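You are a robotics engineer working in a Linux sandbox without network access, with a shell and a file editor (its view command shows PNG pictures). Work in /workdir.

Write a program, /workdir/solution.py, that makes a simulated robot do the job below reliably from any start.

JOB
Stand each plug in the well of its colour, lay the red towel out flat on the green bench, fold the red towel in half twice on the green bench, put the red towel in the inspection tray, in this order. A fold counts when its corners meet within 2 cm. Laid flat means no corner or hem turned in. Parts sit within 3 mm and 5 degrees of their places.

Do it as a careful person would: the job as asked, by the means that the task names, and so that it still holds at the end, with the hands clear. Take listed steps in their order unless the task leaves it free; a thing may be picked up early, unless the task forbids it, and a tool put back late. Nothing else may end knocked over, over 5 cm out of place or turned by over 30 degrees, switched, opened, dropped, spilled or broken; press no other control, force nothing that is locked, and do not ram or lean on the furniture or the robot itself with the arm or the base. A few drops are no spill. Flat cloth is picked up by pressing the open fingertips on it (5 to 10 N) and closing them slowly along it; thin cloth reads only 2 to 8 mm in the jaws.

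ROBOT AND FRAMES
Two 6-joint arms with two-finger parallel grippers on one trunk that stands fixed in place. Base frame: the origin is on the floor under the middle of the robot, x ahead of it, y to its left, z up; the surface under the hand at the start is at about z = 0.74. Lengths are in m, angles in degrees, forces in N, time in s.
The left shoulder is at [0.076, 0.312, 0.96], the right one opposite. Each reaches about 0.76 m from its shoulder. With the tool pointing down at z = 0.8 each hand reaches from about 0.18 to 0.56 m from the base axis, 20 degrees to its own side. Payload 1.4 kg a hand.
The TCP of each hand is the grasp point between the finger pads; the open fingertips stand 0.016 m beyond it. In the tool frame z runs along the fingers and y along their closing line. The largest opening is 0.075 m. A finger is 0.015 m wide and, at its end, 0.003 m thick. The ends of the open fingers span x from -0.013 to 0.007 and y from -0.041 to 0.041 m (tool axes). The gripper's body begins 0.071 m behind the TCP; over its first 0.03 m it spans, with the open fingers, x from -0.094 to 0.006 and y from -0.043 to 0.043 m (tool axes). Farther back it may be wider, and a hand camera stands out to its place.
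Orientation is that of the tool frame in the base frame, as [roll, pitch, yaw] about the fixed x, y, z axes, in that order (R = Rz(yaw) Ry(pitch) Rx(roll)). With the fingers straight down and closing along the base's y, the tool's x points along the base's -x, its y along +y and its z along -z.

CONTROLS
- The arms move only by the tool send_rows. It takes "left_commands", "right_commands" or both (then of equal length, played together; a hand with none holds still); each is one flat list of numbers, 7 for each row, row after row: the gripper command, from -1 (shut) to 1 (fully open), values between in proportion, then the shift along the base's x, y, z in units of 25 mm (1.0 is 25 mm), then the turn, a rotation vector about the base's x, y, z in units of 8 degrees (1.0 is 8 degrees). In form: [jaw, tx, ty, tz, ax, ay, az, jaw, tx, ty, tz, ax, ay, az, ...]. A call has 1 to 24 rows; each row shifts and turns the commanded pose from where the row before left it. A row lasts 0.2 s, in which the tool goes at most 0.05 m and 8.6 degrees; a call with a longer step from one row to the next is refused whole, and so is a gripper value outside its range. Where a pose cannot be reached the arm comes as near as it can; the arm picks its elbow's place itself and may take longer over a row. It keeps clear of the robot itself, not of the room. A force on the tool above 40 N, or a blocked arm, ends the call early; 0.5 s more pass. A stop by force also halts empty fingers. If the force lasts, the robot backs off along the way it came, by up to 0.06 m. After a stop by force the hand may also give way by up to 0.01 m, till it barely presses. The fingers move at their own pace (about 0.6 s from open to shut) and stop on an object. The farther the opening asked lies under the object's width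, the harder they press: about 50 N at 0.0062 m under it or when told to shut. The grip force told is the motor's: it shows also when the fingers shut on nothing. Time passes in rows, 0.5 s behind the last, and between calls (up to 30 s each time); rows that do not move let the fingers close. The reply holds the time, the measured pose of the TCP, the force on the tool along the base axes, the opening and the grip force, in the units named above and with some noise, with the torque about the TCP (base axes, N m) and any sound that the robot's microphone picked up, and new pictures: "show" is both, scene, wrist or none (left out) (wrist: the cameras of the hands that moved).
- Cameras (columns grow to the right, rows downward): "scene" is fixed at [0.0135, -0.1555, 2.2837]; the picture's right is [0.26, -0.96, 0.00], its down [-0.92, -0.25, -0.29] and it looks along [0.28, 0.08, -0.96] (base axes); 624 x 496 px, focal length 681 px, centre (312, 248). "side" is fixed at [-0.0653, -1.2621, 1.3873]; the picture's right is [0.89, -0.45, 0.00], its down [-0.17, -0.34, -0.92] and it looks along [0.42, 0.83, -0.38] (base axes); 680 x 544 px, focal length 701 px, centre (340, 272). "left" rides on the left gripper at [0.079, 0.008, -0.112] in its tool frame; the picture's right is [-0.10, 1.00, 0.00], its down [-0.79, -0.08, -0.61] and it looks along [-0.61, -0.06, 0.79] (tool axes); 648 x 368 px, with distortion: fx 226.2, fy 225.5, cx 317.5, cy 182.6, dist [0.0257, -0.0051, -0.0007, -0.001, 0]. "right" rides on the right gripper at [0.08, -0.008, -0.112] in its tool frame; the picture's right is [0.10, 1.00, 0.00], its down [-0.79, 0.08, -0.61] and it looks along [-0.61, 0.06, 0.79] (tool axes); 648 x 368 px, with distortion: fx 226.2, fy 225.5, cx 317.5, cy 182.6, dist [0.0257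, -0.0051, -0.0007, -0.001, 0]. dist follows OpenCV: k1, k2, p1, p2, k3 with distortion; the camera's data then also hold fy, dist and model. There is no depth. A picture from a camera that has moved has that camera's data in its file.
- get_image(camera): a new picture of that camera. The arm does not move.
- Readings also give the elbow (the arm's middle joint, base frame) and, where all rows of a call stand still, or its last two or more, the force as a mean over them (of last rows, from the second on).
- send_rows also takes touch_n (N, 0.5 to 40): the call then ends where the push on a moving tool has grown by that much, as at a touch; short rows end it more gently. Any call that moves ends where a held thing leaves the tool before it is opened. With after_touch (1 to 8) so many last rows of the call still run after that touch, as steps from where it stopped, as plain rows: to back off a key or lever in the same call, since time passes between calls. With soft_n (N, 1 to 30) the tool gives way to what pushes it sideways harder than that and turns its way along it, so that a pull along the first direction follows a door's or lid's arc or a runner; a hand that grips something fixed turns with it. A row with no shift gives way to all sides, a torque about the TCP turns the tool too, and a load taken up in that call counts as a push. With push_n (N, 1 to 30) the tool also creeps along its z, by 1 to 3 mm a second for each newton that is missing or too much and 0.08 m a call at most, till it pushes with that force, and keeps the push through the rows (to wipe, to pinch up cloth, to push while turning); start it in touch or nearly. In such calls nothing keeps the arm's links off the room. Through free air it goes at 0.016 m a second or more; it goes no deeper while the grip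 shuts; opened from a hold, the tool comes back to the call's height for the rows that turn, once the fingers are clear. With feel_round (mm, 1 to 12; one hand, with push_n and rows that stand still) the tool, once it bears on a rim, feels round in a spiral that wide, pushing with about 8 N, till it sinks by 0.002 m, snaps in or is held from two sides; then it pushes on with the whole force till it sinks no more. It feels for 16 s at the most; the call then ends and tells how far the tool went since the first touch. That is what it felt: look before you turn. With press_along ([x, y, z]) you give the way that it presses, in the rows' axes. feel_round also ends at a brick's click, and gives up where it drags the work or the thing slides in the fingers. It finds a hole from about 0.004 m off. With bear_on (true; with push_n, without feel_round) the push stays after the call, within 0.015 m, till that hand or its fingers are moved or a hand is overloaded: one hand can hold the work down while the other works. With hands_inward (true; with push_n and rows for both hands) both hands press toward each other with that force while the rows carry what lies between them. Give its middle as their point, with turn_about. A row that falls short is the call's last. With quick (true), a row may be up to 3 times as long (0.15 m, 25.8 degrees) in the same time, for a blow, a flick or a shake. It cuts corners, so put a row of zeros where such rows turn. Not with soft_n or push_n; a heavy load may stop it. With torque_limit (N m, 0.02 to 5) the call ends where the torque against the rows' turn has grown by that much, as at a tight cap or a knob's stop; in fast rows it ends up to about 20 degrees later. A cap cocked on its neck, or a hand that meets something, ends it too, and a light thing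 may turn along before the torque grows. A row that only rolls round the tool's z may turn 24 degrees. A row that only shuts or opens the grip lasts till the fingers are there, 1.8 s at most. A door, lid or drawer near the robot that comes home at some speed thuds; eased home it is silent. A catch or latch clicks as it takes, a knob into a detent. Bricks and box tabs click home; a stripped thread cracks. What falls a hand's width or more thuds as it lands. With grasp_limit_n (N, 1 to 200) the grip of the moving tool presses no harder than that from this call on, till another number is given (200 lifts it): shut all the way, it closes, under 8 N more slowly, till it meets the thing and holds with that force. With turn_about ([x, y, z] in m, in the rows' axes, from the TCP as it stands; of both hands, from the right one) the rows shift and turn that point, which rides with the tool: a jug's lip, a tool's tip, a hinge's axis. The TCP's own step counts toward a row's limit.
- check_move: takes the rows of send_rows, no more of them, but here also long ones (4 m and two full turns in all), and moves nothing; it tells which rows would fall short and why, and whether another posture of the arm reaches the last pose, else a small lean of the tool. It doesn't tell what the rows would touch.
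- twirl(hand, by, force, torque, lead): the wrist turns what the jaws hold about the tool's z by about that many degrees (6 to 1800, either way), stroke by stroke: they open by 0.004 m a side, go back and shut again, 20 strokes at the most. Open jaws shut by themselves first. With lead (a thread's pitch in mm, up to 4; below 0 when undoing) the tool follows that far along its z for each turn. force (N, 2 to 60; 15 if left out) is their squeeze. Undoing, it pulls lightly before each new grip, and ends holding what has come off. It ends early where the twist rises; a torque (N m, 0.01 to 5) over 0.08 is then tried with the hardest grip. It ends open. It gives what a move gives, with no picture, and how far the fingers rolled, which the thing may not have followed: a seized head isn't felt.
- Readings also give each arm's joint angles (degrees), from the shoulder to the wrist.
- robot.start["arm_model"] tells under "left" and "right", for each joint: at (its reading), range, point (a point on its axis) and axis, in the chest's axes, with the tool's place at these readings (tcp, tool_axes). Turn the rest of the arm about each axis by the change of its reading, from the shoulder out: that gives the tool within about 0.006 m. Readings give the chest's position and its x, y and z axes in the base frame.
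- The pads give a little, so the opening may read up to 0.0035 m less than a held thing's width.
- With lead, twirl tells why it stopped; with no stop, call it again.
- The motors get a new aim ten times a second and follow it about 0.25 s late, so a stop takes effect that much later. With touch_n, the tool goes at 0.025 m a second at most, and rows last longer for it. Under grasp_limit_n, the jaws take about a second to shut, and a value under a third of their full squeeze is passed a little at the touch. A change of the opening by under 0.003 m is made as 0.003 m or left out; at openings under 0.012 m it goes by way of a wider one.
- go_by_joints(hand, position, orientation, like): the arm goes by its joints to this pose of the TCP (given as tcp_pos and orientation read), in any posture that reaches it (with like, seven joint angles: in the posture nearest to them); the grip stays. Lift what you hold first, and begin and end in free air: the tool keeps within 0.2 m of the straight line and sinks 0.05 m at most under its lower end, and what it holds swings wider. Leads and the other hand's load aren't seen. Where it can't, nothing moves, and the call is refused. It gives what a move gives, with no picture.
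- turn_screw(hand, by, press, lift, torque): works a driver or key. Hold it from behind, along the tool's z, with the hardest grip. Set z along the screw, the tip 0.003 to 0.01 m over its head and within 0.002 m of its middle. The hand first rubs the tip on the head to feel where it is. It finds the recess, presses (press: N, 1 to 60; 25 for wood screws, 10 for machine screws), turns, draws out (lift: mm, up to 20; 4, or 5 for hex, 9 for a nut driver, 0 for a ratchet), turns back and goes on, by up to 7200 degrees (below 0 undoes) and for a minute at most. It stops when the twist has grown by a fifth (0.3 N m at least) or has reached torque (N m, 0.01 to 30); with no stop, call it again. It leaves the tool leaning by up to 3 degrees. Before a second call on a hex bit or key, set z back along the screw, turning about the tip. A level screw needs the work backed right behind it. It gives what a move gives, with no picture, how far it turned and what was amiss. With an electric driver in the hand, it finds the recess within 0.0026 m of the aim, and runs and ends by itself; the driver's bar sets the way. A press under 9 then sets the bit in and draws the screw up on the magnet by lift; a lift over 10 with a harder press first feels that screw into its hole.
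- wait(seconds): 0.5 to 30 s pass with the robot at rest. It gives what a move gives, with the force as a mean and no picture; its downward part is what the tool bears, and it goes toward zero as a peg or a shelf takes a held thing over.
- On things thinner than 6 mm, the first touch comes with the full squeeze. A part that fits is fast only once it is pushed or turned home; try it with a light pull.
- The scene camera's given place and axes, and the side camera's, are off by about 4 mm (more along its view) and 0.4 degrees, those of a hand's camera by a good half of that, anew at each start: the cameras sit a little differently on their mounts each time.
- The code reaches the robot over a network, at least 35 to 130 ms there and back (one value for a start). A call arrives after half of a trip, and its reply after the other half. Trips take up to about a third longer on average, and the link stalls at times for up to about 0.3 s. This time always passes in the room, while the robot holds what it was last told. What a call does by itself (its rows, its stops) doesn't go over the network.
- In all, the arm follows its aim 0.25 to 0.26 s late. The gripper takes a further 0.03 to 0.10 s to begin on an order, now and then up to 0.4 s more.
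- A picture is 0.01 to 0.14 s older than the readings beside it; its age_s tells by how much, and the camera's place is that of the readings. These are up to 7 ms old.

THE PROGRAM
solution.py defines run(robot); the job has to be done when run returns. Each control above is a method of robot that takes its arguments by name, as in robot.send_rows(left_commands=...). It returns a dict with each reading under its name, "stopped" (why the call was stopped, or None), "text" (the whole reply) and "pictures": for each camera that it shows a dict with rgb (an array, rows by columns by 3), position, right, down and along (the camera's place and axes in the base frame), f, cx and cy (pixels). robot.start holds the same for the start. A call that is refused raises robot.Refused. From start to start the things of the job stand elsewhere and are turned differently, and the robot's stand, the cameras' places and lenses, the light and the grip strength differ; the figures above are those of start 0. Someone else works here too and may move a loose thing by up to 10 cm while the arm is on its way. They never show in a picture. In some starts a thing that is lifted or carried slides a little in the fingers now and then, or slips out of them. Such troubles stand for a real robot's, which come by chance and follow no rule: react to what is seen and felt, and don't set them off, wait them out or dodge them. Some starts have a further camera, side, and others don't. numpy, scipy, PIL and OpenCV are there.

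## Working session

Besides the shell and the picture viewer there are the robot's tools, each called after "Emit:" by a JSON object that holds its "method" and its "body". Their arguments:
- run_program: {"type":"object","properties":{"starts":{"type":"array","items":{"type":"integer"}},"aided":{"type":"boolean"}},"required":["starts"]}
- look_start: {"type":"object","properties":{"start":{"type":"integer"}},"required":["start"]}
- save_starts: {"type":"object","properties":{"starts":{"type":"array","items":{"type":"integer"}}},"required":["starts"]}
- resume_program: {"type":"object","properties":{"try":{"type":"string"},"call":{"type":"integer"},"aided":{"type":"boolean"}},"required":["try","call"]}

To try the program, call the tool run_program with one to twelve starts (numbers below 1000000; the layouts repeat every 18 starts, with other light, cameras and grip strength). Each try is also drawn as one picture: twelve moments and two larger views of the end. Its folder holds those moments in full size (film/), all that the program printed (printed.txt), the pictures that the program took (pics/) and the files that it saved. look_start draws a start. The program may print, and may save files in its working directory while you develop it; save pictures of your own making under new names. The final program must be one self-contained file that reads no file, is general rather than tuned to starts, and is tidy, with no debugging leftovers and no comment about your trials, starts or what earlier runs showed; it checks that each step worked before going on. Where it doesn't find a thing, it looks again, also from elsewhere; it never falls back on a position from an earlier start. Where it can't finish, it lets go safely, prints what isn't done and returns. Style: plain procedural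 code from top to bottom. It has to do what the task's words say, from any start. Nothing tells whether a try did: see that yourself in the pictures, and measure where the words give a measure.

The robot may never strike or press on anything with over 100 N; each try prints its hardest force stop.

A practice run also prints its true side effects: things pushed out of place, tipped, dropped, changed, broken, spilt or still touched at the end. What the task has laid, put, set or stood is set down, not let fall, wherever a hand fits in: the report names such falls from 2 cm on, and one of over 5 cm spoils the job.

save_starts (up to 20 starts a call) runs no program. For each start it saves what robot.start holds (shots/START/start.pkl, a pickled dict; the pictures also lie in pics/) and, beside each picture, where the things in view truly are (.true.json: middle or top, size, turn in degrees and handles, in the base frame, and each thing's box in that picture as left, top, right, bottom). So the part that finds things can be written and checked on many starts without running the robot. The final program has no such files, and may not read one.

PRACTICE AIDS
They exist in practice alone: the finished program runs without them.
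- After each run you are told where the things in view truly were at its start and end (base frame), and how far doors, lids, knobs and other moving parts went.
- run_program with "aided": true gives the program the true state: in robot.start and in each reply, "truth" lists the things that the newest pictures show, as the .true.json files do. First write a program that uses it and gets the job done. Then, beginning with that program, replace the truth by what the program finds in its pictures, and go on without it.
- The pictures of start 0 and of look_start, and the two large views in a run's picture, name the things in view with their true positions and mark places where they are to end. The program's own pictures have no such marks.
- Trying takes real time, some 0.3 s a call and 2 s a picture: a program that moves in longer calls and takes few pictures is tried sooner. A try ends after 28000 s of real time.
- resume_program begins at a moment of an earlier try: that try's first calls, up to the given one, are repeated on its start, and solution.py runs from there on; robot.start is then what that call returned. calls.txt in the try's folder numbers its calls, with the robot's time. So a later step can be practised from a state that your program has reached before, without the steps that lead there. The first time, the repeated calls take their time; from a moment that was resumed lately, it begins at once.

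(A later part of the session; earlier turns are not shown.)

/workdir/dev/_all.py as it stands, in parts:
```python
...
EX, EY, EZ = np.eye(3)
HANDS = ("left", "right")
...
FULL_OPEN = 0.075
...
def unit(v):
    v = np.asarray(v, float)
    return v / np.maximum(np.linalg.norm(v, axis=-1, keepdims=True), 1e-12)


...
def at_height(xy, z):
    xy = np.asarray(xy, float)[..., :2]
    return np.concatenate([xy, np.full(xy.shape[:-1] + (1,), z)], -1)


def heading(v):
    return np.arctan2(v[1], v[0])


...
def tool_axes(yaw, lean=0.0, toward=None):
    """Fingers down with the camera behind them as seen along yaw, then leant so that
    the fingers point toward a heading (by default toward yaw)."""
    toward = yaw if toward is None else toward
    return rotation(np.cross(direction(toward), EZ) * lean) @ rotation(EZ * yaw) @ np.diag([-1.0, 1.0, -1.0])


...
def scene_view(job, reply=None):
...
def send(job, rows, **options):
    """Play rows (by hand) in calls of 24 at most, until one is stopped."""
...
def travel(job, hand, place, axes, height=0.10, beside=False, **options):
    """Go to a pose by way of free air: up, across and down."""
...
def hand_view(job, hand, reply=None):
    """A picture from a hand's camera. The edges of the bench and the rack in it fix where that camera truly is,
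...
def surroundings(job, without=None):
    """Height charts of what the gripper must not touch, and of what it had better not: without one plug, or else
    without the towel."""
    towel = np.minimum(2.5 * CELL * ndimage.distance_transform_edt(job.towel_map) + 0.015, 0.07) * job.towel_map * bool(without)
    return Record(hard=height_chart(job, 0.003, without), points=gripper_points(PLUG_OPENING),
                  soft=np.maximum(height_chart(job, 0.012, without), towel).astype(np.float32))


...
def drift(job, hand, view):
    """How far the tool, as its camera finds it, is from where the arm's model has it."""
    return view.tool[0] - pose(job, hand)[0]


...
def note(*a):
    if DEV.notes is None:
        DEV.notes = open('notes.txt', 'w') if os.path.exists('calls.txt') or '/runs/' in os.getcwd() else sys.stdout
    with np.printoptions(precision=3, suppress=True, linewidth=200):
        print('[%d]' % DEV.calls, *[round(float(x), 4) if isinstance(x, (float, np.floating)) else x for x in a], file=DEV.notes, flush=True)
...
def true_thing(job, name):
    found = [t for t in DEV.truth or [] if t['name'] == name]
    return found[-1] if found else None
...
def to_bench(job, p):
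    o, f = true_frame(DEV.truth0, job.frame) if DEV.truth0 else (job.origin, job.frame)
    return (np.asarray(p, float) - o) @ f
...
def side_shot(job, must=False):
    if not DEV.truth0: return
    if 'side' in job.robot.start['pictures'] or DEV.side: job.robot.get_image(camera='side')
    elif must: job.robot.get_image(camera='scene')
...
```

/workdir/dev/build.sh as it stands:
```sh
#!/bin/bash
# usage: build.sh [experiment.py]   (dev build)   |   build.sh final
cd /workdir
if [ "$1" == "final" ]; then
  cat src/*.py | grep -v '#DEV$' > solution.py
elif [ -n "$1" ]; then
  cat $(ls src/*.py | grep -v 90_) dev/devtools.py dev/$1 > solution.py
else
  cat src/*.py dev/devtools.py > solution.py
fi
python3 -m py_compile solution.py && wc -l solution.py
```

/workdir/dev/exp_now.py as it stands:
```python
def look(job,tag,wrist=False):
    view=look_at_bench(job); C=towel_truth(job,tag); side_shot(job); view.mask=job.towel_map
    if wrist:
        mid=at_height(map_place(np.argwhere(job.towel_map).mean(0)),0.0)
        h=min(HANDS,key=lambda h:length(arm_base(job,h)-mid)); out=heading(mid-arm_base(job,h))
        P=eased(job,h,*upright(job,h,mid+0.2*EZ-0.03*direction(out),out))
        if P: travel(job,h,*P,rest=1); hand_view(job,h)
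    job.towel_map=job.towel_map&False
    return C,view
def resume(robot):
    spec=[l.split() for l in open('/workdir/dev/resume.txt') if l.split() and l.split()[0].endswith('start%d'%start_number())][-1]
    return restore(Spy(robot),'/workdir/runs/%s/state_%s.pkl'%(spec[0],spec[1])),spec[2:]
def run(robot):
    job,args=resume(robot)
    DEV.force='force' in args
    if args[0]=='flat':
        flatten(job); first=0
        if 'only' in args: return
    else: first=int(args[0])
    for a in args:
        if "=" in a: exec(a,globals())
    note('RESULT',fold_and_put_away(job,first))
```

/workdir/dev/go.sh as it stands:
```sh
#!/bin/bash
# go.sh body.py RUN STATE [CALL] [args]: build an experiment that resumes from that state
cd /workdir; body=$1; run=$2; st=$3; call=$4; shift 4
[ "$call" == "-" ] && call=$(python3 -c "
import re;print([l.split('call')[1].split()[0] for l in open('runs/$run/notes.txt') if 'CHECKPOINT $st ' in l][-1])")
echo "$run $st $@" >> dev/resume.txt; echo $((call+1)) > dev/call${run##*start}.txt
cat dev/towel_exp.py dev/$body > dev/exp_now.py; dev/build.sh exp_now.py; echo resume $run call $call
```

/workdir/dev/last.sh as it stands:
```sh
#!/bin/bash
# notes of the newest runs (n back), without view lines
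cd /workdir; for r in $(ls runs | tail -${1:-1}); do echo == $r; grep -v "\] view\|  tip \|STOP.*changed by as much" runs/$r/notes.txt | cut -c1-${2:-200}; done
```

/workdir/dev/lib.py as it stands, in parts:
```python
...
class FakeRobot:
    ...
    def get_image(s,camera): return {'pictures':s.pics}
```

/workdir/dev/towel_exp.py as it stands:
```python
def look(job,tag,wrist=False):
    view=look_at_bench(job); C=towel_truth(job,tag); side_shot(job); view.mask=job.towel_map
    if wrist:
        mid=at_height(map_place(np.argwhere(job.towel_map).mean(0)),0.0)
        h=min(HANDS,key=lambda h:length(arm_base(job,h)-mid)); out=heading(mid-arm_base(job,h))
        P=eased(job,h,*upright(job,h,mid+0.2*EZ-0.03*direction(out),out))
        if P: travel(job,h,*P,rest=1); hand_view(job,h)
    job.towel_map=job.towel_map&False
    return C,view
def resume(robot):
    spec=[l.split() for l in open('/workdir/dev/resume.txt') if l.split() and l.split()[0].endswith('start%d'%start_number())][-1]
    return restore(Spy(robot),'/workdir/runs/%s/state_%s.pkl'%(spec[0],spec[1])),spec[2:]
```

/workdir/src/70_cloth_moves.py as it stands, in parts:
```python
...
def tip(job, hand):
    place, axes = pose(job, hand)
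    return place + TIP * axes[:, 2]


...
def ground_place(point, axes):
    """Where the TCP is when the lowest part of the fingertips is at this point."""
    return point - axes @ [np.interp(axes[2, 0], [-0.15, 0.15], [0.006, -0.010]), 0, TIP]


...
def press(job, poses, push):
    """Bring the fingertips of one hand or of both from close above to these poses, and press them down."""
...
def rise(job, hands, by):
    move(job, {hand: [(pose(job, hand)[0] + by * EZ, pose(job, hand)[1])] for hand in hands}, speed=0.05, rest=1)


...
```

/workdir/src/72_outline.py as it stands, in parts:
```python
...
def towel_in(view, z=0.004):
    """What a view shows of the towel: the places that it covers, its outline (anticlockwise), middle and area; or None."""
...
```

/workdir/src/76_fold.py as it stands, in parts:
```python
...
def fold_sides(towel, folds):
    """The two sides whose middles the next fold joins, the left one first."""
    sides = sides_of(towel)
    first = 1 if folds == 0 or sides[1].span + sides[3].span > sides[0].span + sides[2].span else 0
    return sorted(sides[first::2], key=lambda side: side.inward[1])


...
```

```bash
cd /workdir; dev/last.sh 1 200 | grep -v CHECKP; python3 dev/tw.py 1 side,scene 6 250 3 >/dev/null
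```

```text
== 054_start5
[422] TOWEL look [ 0.004  0.093  0.006  0.005  0.101  0.001 -0.35   0.109  0.001 -0.347  0.102  0.001] open 0.5 top 0.015 gaps [  9. 354. 351. 355. 352.   8.]
[423] SHAPE 1 0.493 [172.047 172.156 354.057 355.76 ] 7.9167
[423] FOLD 1 (np.float64(8.821084162271845), [(array([-0.176,  0.25 ,  0.   ]), -92, 22), (array([-0.181,  0.118,  0.   ]), -92, 30)])
[426]   wrong 14.4
[429]   wrong 0.0
[438] pinched left [-0.177  0.25   0.019] F [-2.4, 1.5, 10.1] w 0.0145 2.7  [-0.975 -1.226  1.605]
[438] pinched right [-0.177  0.129  0.018] F [-1.8, -1.8, 10.1] w 0.0163 2.1  [ 2.727  9.961 -1.288]
[439]   eased left [-0.177  0.249  0.019] F [-1.1, 0.3, 7.7] w 0.0143 2.0  [-0.79  -1.526  2.395]
[439]   eased right [-0.177  0.129  0.018] F [2.3, 0.7, 4.8] w 0.0162 1.4  [ 2.441  9.774 -0.599]
[440] TOWEL eased [-0.015  0.099  0.006 -0.012  0.108  0.001 -0.328  0.112  0.001 -0.316  0.106  0.001] open 0.42 top 0.027 gaps [ 11. 313. 301. 316. 304.  13.]
[441]   shut left [-0.177  0.249  0.02 ] F [-1.3, 1.2, 6.1] w 0.0044 5.4 
[441]   shut right [-0.178  0.129  0.018] F [0.7, -1.0, 6.8] w 0.0088 33.7 
[442] STOP stopped in row 3 (left hand): the held thing left the tool; the commanded pose is now the measured one
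[442]   risen left [-0.177  0.25   0.03 ] F [-0.4, 0.1, -0.4] w 0.0041 3.6 stopped in row 3
[442]   risen right [-0.178  0.122  0.022] F [1.2, 0.6, -1.8] w 0.008 34.9 stopped in row 3
[443] TOWEL risen [-0.016  0.1    0.007 -0.01   0.11   0.001 -0.329  0.118  0.001 -0.312  0.11   0.001] open 0.43 top 0.032 gaps [ 13. 314. 296. 319. 302.  19.]
[445]   hanging left [-0.316  0.25   0.198] F [1.6, -1.1, 0.5] w 0.0039 2.6 
[445]   hanging right [-0.306  0.121  0.189] F [-0.4, 0.6, -0.7] w 0.0082 35.6 
[446] TOWEL hanging [-0.293  0.115  0.011 -0.261  0.209  0.001 -0.344  0.181  0.001 -0.317  0.122  0.034] open 0.1 top 0.203 gaps [100.  84.  34.  88. 109.  73.]
[449] TOWEL laid [-0.246  0.112  0.001 -0.21   0.22   0.001 -0.276  0.182  0.001 -0.23   0.113  0.003] open 0.26 top 0.037 gaps [114.  76.  16.  76. 109.  83.]
[457] TOWEL look [-0.246  0.111  0.001 -0.21   0.22   0.001 -0.276  0.181  0.001 -0.22   0.107  0.003] open 0.29 top 0.032 gaps [115.  76.  26.  77. 113.  93.]
[458] SHAPE 2 0.28 [171.988 189.528 195.905 198.082] 27.7707
[461]   wrong 0.8
[465] slide 1.11 {'right': np.float64(0.001866408289228235)}
[469] slid right [-0.063  0.046  0.02 ] F [-5.9, -0.6, 5.6] w 0.07 0.1 
[474] TOWEL look [-0.213  0.018  0.001 -0.141  0.111  0.001 -0.194  0.093  0.007 -0.195  0.     0.003] open 0.3 top 0.031 gaps [118.  78.  26.  56. 123.  93.]
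[475] SHAPE 2 0.289 [169.468 198.605 199.721 206.508] 33.7524
[478]   wrong 3.9
[483] pinched right [-0.038 -0.033  0.017] F [2.7, -2.4, 9.7] w 0.0151 2.6  [-3.882  6.899  0.352]
[484]   eased right [-0.038 -0.033  0.018] F [2.9, -1.8, 6.0] w 0.015 2.9  [-3.787  6.997  1.039]
[485] TOWEL eased [-0.208  0.009  0.001 -0.139  0.105  0.001 -0.192  0.085  0.008 -0.187 -0.008  0.003] open 0.29 top 0.032 gaps [118.  78.  27.  57. 123.  93.]
[486]   shut right [-0.039 -0.033  0.018] F [-2.6, -1.3, 2.6] w 0.0031 0.0 
[487]   risen right [-0.045 -0.033  0.028] F [3.6, 0.3, -1.3] w 0.0031 0.2 
[488] TOWEL risen [-0.215  0.017  0.001 -0.139  0.107  0.001 -0.194  0.093  0.009 -0.195 -0.001  0.003] open 0.29 top 0.03 gaps [118.  79.  27.  57. 122.  94.]
[489]   hanging right [-0.106 -0.134  0.085] F [-0.8, 0.1, -0.1] w 0.0031 0.3 
[490] TOWEL hanging [-0.212  0.002  0.001 -0.097  0.033  0.001 -0.15   0.051  0.008 -0.207 -0.025  0.003] open 0.28 top 0.074 gaps [119.  79.  28.  56. 124.  95.]
[492] TOWEL laid [-0.21  -0.19   0.005 -0.109 -0.164  0.001 -0.148 -0.155  0.041 -0.206 -0.223  0.007] open 0.3 top 0.045 gaps [104.  80.  33.  57. 114.  96.]
[498] TOWEL look [-0.211 -0.19   0.005 -0.109 -0.164  0.001 -0.148 -0.156  0.041 -0.206 -0.223  0.006] open 0.3 top 0.045 gaps [105.  80.  33.  56. 114.  95.]
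[499] SHAPE 2 0.301 [178.984 190.195 199.432 218.929] 31.763
[499] RESULT False
```

View /workdir/dev/a.png

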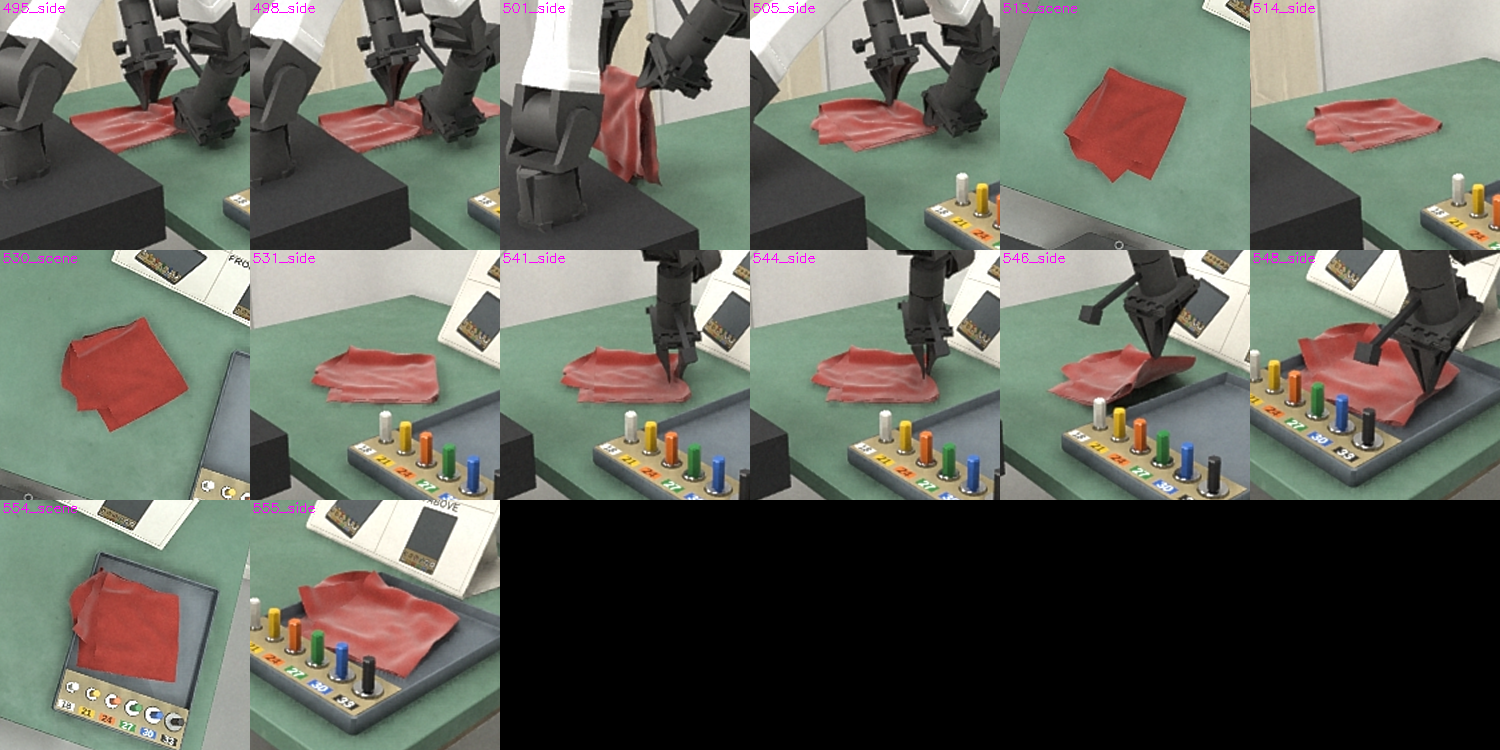

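```bash
cd /workdir; cat > dev/t16_body.py <<'E'
def gaps(job,tag):
    side_shot(job,True); C=to_bench(job,true_thing(job,'red towel')['own_corners'])*1000
    note('   ',tag,'far T-B',(C[0]-C[1])[:2].round(),'near T-B',(C[3]-C[2])[:2].round(),'B ends',C[1,0].round(),C[2,0].round()); return C/1000
def run(robot):
    job,args=resume(robot); around=surroundings(job); towel=towel_in(scene_view(job)); sides=fold_sides(towel,1); off={}
    ahead=unit(np.cross(sides[0].tip-sides[1].tip,EZ)); C=gaps(job,'start'); mid0=(C[1]+C[2])/2
    for k,spec in enumerate(args):
        op,sh,shut,push=[float(x)/1000 for x in spec.split(',')]; push*=1000
        moved=((C[1]+C[2])/2-mid0)*[1,1,0]; poses={}
        for h,s,i,sg in zip(HANDS,sides,(0.018,0.020),(-1,1)):
            axes=tool_axes(heading(ahead)+sg*np.pi/2,np.radians(30)); place=ground_place(s.tip+moved+i*s.inward-sh*ahead,axes); job.arms[h].opening=op
            if k==0:
                travel(job,h,place+0.06*EZ+0.045*unit(place-towel.middle)*[1,1,0],axes,beside=bool(poses),rest=1); off[h]=at_height(drift(job,h,hand_view(job,h)),0.0)
            poses[h]=place-off[h],axes
        press(job,poses,push); C=gaps(job,'pressed') if k==0 else C
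        note('PINCH',spec,'phase',[round(1000*(tip(job,h)+off[h]-(C[1]+C[2])/2)@ahead,1) for h in HANDS])
        widths=np.r_[np.arange(op,0.0125,-0.006)[1:],shut,shut,shut]
        send(job,{h:[[2*w/FULL_OPEN-1,0,0,0,0,0,0] for w in widths] for h in HANDS},push_n=push,press_along=[0,0,-1])
        note('    w',[(job.reply[h+'_grip_width'],job.reply[h+'_grip_force']) for h in HANDS]); gaps(job,'shut'); job.robot.get_image(camera='right')
        widths=np.r_[np.arange(0.014,op,0.006),op,op]
        send(job,{h:[[2*w/FULL_OPEN-1,0,0,0,0,0,0] for w in widths] for h in HANDS},push_n=push,press_along=[0,0,-1])
        rise(job,HANDS,0.025); C=gaps(job,'open')
E
dev/go.sh t16_body.py 039_start5 f2 420 49,5.7,4.5,8 72,5.7,4.5,8 49,9,4.5,8 72,9,4.5,8 49,2.5,4.5,8 72,2.5,4.5,8 49,0,4.5,8 72,0,4.5,8
```

```text
2440 solution.py
resume 039_start5 call 420
```

Emit:
{"method": "resume_program", "body": {"try": "039_start5", "call": 420, "aided": true}}

```text
start 5: the program ran to its end; ended at 993 s after 112 calls; force stops 0; side effects: none; picture: runs/055_start5/film.png
truly, at the start (base frame, m): white setting plug middle [0.359, 0.187, 0.768], turned -33.0 degrees; yellow setting plug middle [0.316, 0.2, 0.768], turned -112.0 degrees; orange setting plug middle [0.542, 0.149, 0.768], turned 27.0 degrees; green setting plug middle [0.463, 0.13, 0.768], turned -95.0 degrees; blue setting plug middle [0.477, 0.247, 0.768], turned -91.0 degrees; black setting plug middle [0.356, 0.131, 0.768], turned -125.0 degrees; red towel middle [0.462, -0.087, 0.76], its own corners [[0.484, -0.096, 0.741], [0.523, -0.2, 0.755], [0.392, -0.033, 0.741], [0.467, 0.024, 0.741]], 21% lying open; green bench top [0.598, -0.18, 0.74], turned -90.0 degrees; inspection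 tray top [0.497, -0.47, 0.744], turned -90.0 degrees; inspection tray middle [0.458, -0.47, 0.752], turned -90.0 degrees
truly, at the end (base frame, m): white setting plug middle [0.344, -0.368, 0.776], turned -136.0 degrees; yellow setting plug middle [0.344, -0.408, 0.776], turned -105.0 degrees; orange setting plug middle [0.344, -0.448, 0.776], turned -92.0 degrees; green setting plug middle [0.344, -0.488, 0.776], turned 58.0 degrees; blue setting plug middle [0.344, -0.528, 0.776], turned 134.0 degrees; black setting plug middle [0.344, -0.568, 0.776], turned -46.0 degrees; red towel middle [0.455, 0.03, 0.746], its own corners [[0.618, -0.043, 0.748], [0.626, -0.034, 0.741], [0.289, -0.056, 0.741], [0.307, -0.06, 0.741]], 44% lying open; green bench top [0.598, -0.18, 0.74], turned -90.0 degrees; inspection tray top [0.497, -0.47, 0.744], turned -90.0 degrees; inspection leaflet middle [0.795, -0.274, 0.873], turned -98.0 degrees; inspection tray middle [0.458, -0.47, 0.752], turned -90.0 degrees
```

```bash
cd /workdir; dev/last.sh 1 200 | grep -v CHECKP; cat > dev/zr.py <<'P'
import cv2,glob,sys,os,numpy as np
r=sorted(os.listdir('/workdir/runs'))[-1]; cam=sys.argv[1]; fs=sorted(f for f in glob.glob(f'/workdir/runs/{r}/pics/*{cam}.png') if '/000_' not in f)[int(sys.argv[2]):]
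cx=327 if cam=='right' else 307
ims=[cv2.resize(np.clip(cv2.imread(f)[140:215,cx-60:cx+60]*1.3,0,255).astype(np.uint8),(384,240),interpolation=cv2.INTER_CUBIC) for f in fs]
ims+=[ims[0]*0]*(-len(ims)%4); cv2.imwrite('/workdir/dev/a.png',np.vstack([np.hstack(ims[i:i+4]) for i in range(0,len(ims),4)]))
P
python3 dev/zr.py right 1
```

```text
== 055_start5
[423]     start far T-B [-1. -8.] near T-B [ 3. -7.] B ends 5.0 -350.0
[436]     pressed far T-B [-1. -8.] near T-B [ 3. -6.] B ends 5.0 -349.0
[436] PINCH 49,5.7,4.5,8 phase [np.float64(-4.9), np.float64(-5.5)]
[437] STOP stopped in row 8 (left hand): the held thing left the tool; the commanded pose is now the measured one
[437]     w [(0.0044, 2.3), (0.0094, 33.1)]
[438]     shut far T-B [-2. -8.] near T-B [ 4. -6.] B ends -10.0 -325.0
[442]     open far T-B [-1. -8.] near T-B [ 5. -6.] B ends 10.0 -340.0
[449] PINCH 72,5.7,4.5,8 phase [np.float64(-5.7), np.float64(-5.4)]
[450] STOP stopped in row 11 (right hand): the held thing left the tool; the commanded pose is now the measured one
[450]     w [(0.0066, 16.0), (0.0048, 6.0)]
[451]     shut far T-B [ -6. -10.] near T-B [ 5. -5.] B ends -16.0 -302.0
[455]     open far T-B [ -5. -10.] near T-B [ 3. -5.] B ends 10.0 -328.0
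[461] PINCH 49,9,4.5,8 phase [np.float64(-6.7), np.float64(-9.5)]
[462]     w [(0.0053, 4.4), (0.0105, 33.0)]
[463]     shut far T-B [-10. -12.] near T-B [ 6. -5.] B ends 2.0 -307.0
[467]     open far T-B [-10. -12.] near T-B [ 6. -5.] B ends 19.0 -321.0
[473] PINCH 72,9,4.5,8 phase [np.float64(-8.7), np.float64(-9.8)]
[474] STOP stopped in row 10 (left hand): the held thing left the tool; the commanded pose is now the measured one
[474]     w [(0.0054, 1.1), (0.0083, 36.3)]
[475]     shut far T-B [-11. -13.] near T-B [ 5. -3.] B ends -4.0 -288.0
[479]     open far T-B [ -9. -13.] near T-B [ 5. -5.] B ends 19.0 -318.0
[486] PINCH 49,2.5,4.5,8 phase [np.float64(-0.7), np.float64(-0.9)]
[487] STOP stopped in row 8 (left hand): the held thing left the tool; the commanded pose is now the measured one
[487]     w [(0.0053, 8.9), (0.0053, 0.8)]
[488]     shut far T-B [-12. -15.] near T-B [ 9. -3.] B ends 11.0 -295.0
[492]     open far T-B [-12. -14.] near T-B [ 8. -3.] B ends 26.0 -314.0
[500] PINCH 72,2.5,4.5,8 phase [np.float64(-1.9), np.float64(-2.7)]
[501]     w [(0.0048, 9.5), (0.0049, 9.6)]
[502]     shut far T-B [-12. -15.] near T-B [15. -2.] B ends 2.0 -279.0
[506]     open far T-B [-12. -15.] near T-B [15. -4.] B ends 24.0 -317.0
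[513] PINCH 49,0,4.5,8 phase [np.float64(0.7), np.float64(1.7)]
[514] STOP stopped in row 8 (left hand): the held thing left the tool; the commanded pose is now the measured one
[514]     w [(0.0056, 6.2), (0.0048, 1.2)]
[515]     shut far T-B [-12. -13.] near T-B [16. -5.] B ends 15.0 -300.0
[519]     open far T-B [-13. -13.] near T-B [16. -4.] B ends 31.0 -317.0
[526] PINCH 72,0,4.5,8 phase [np.float64(1.6), np.float64(-0.5)]
[527] STOP stopped in row 11 (left hand): the held thing left the tool; the commanded pose is now the measured one
[527]     w [(0.0054, 5.7), (0.0071, 33.3)]
[528]     shut far T-B [-10.  -8.] near T-B [18. -4.] B ends 7.0 -283.0
[532]     open far T-B [-8. -9.] near T-B [18. -4.] B ends 28.0 -309.0
```

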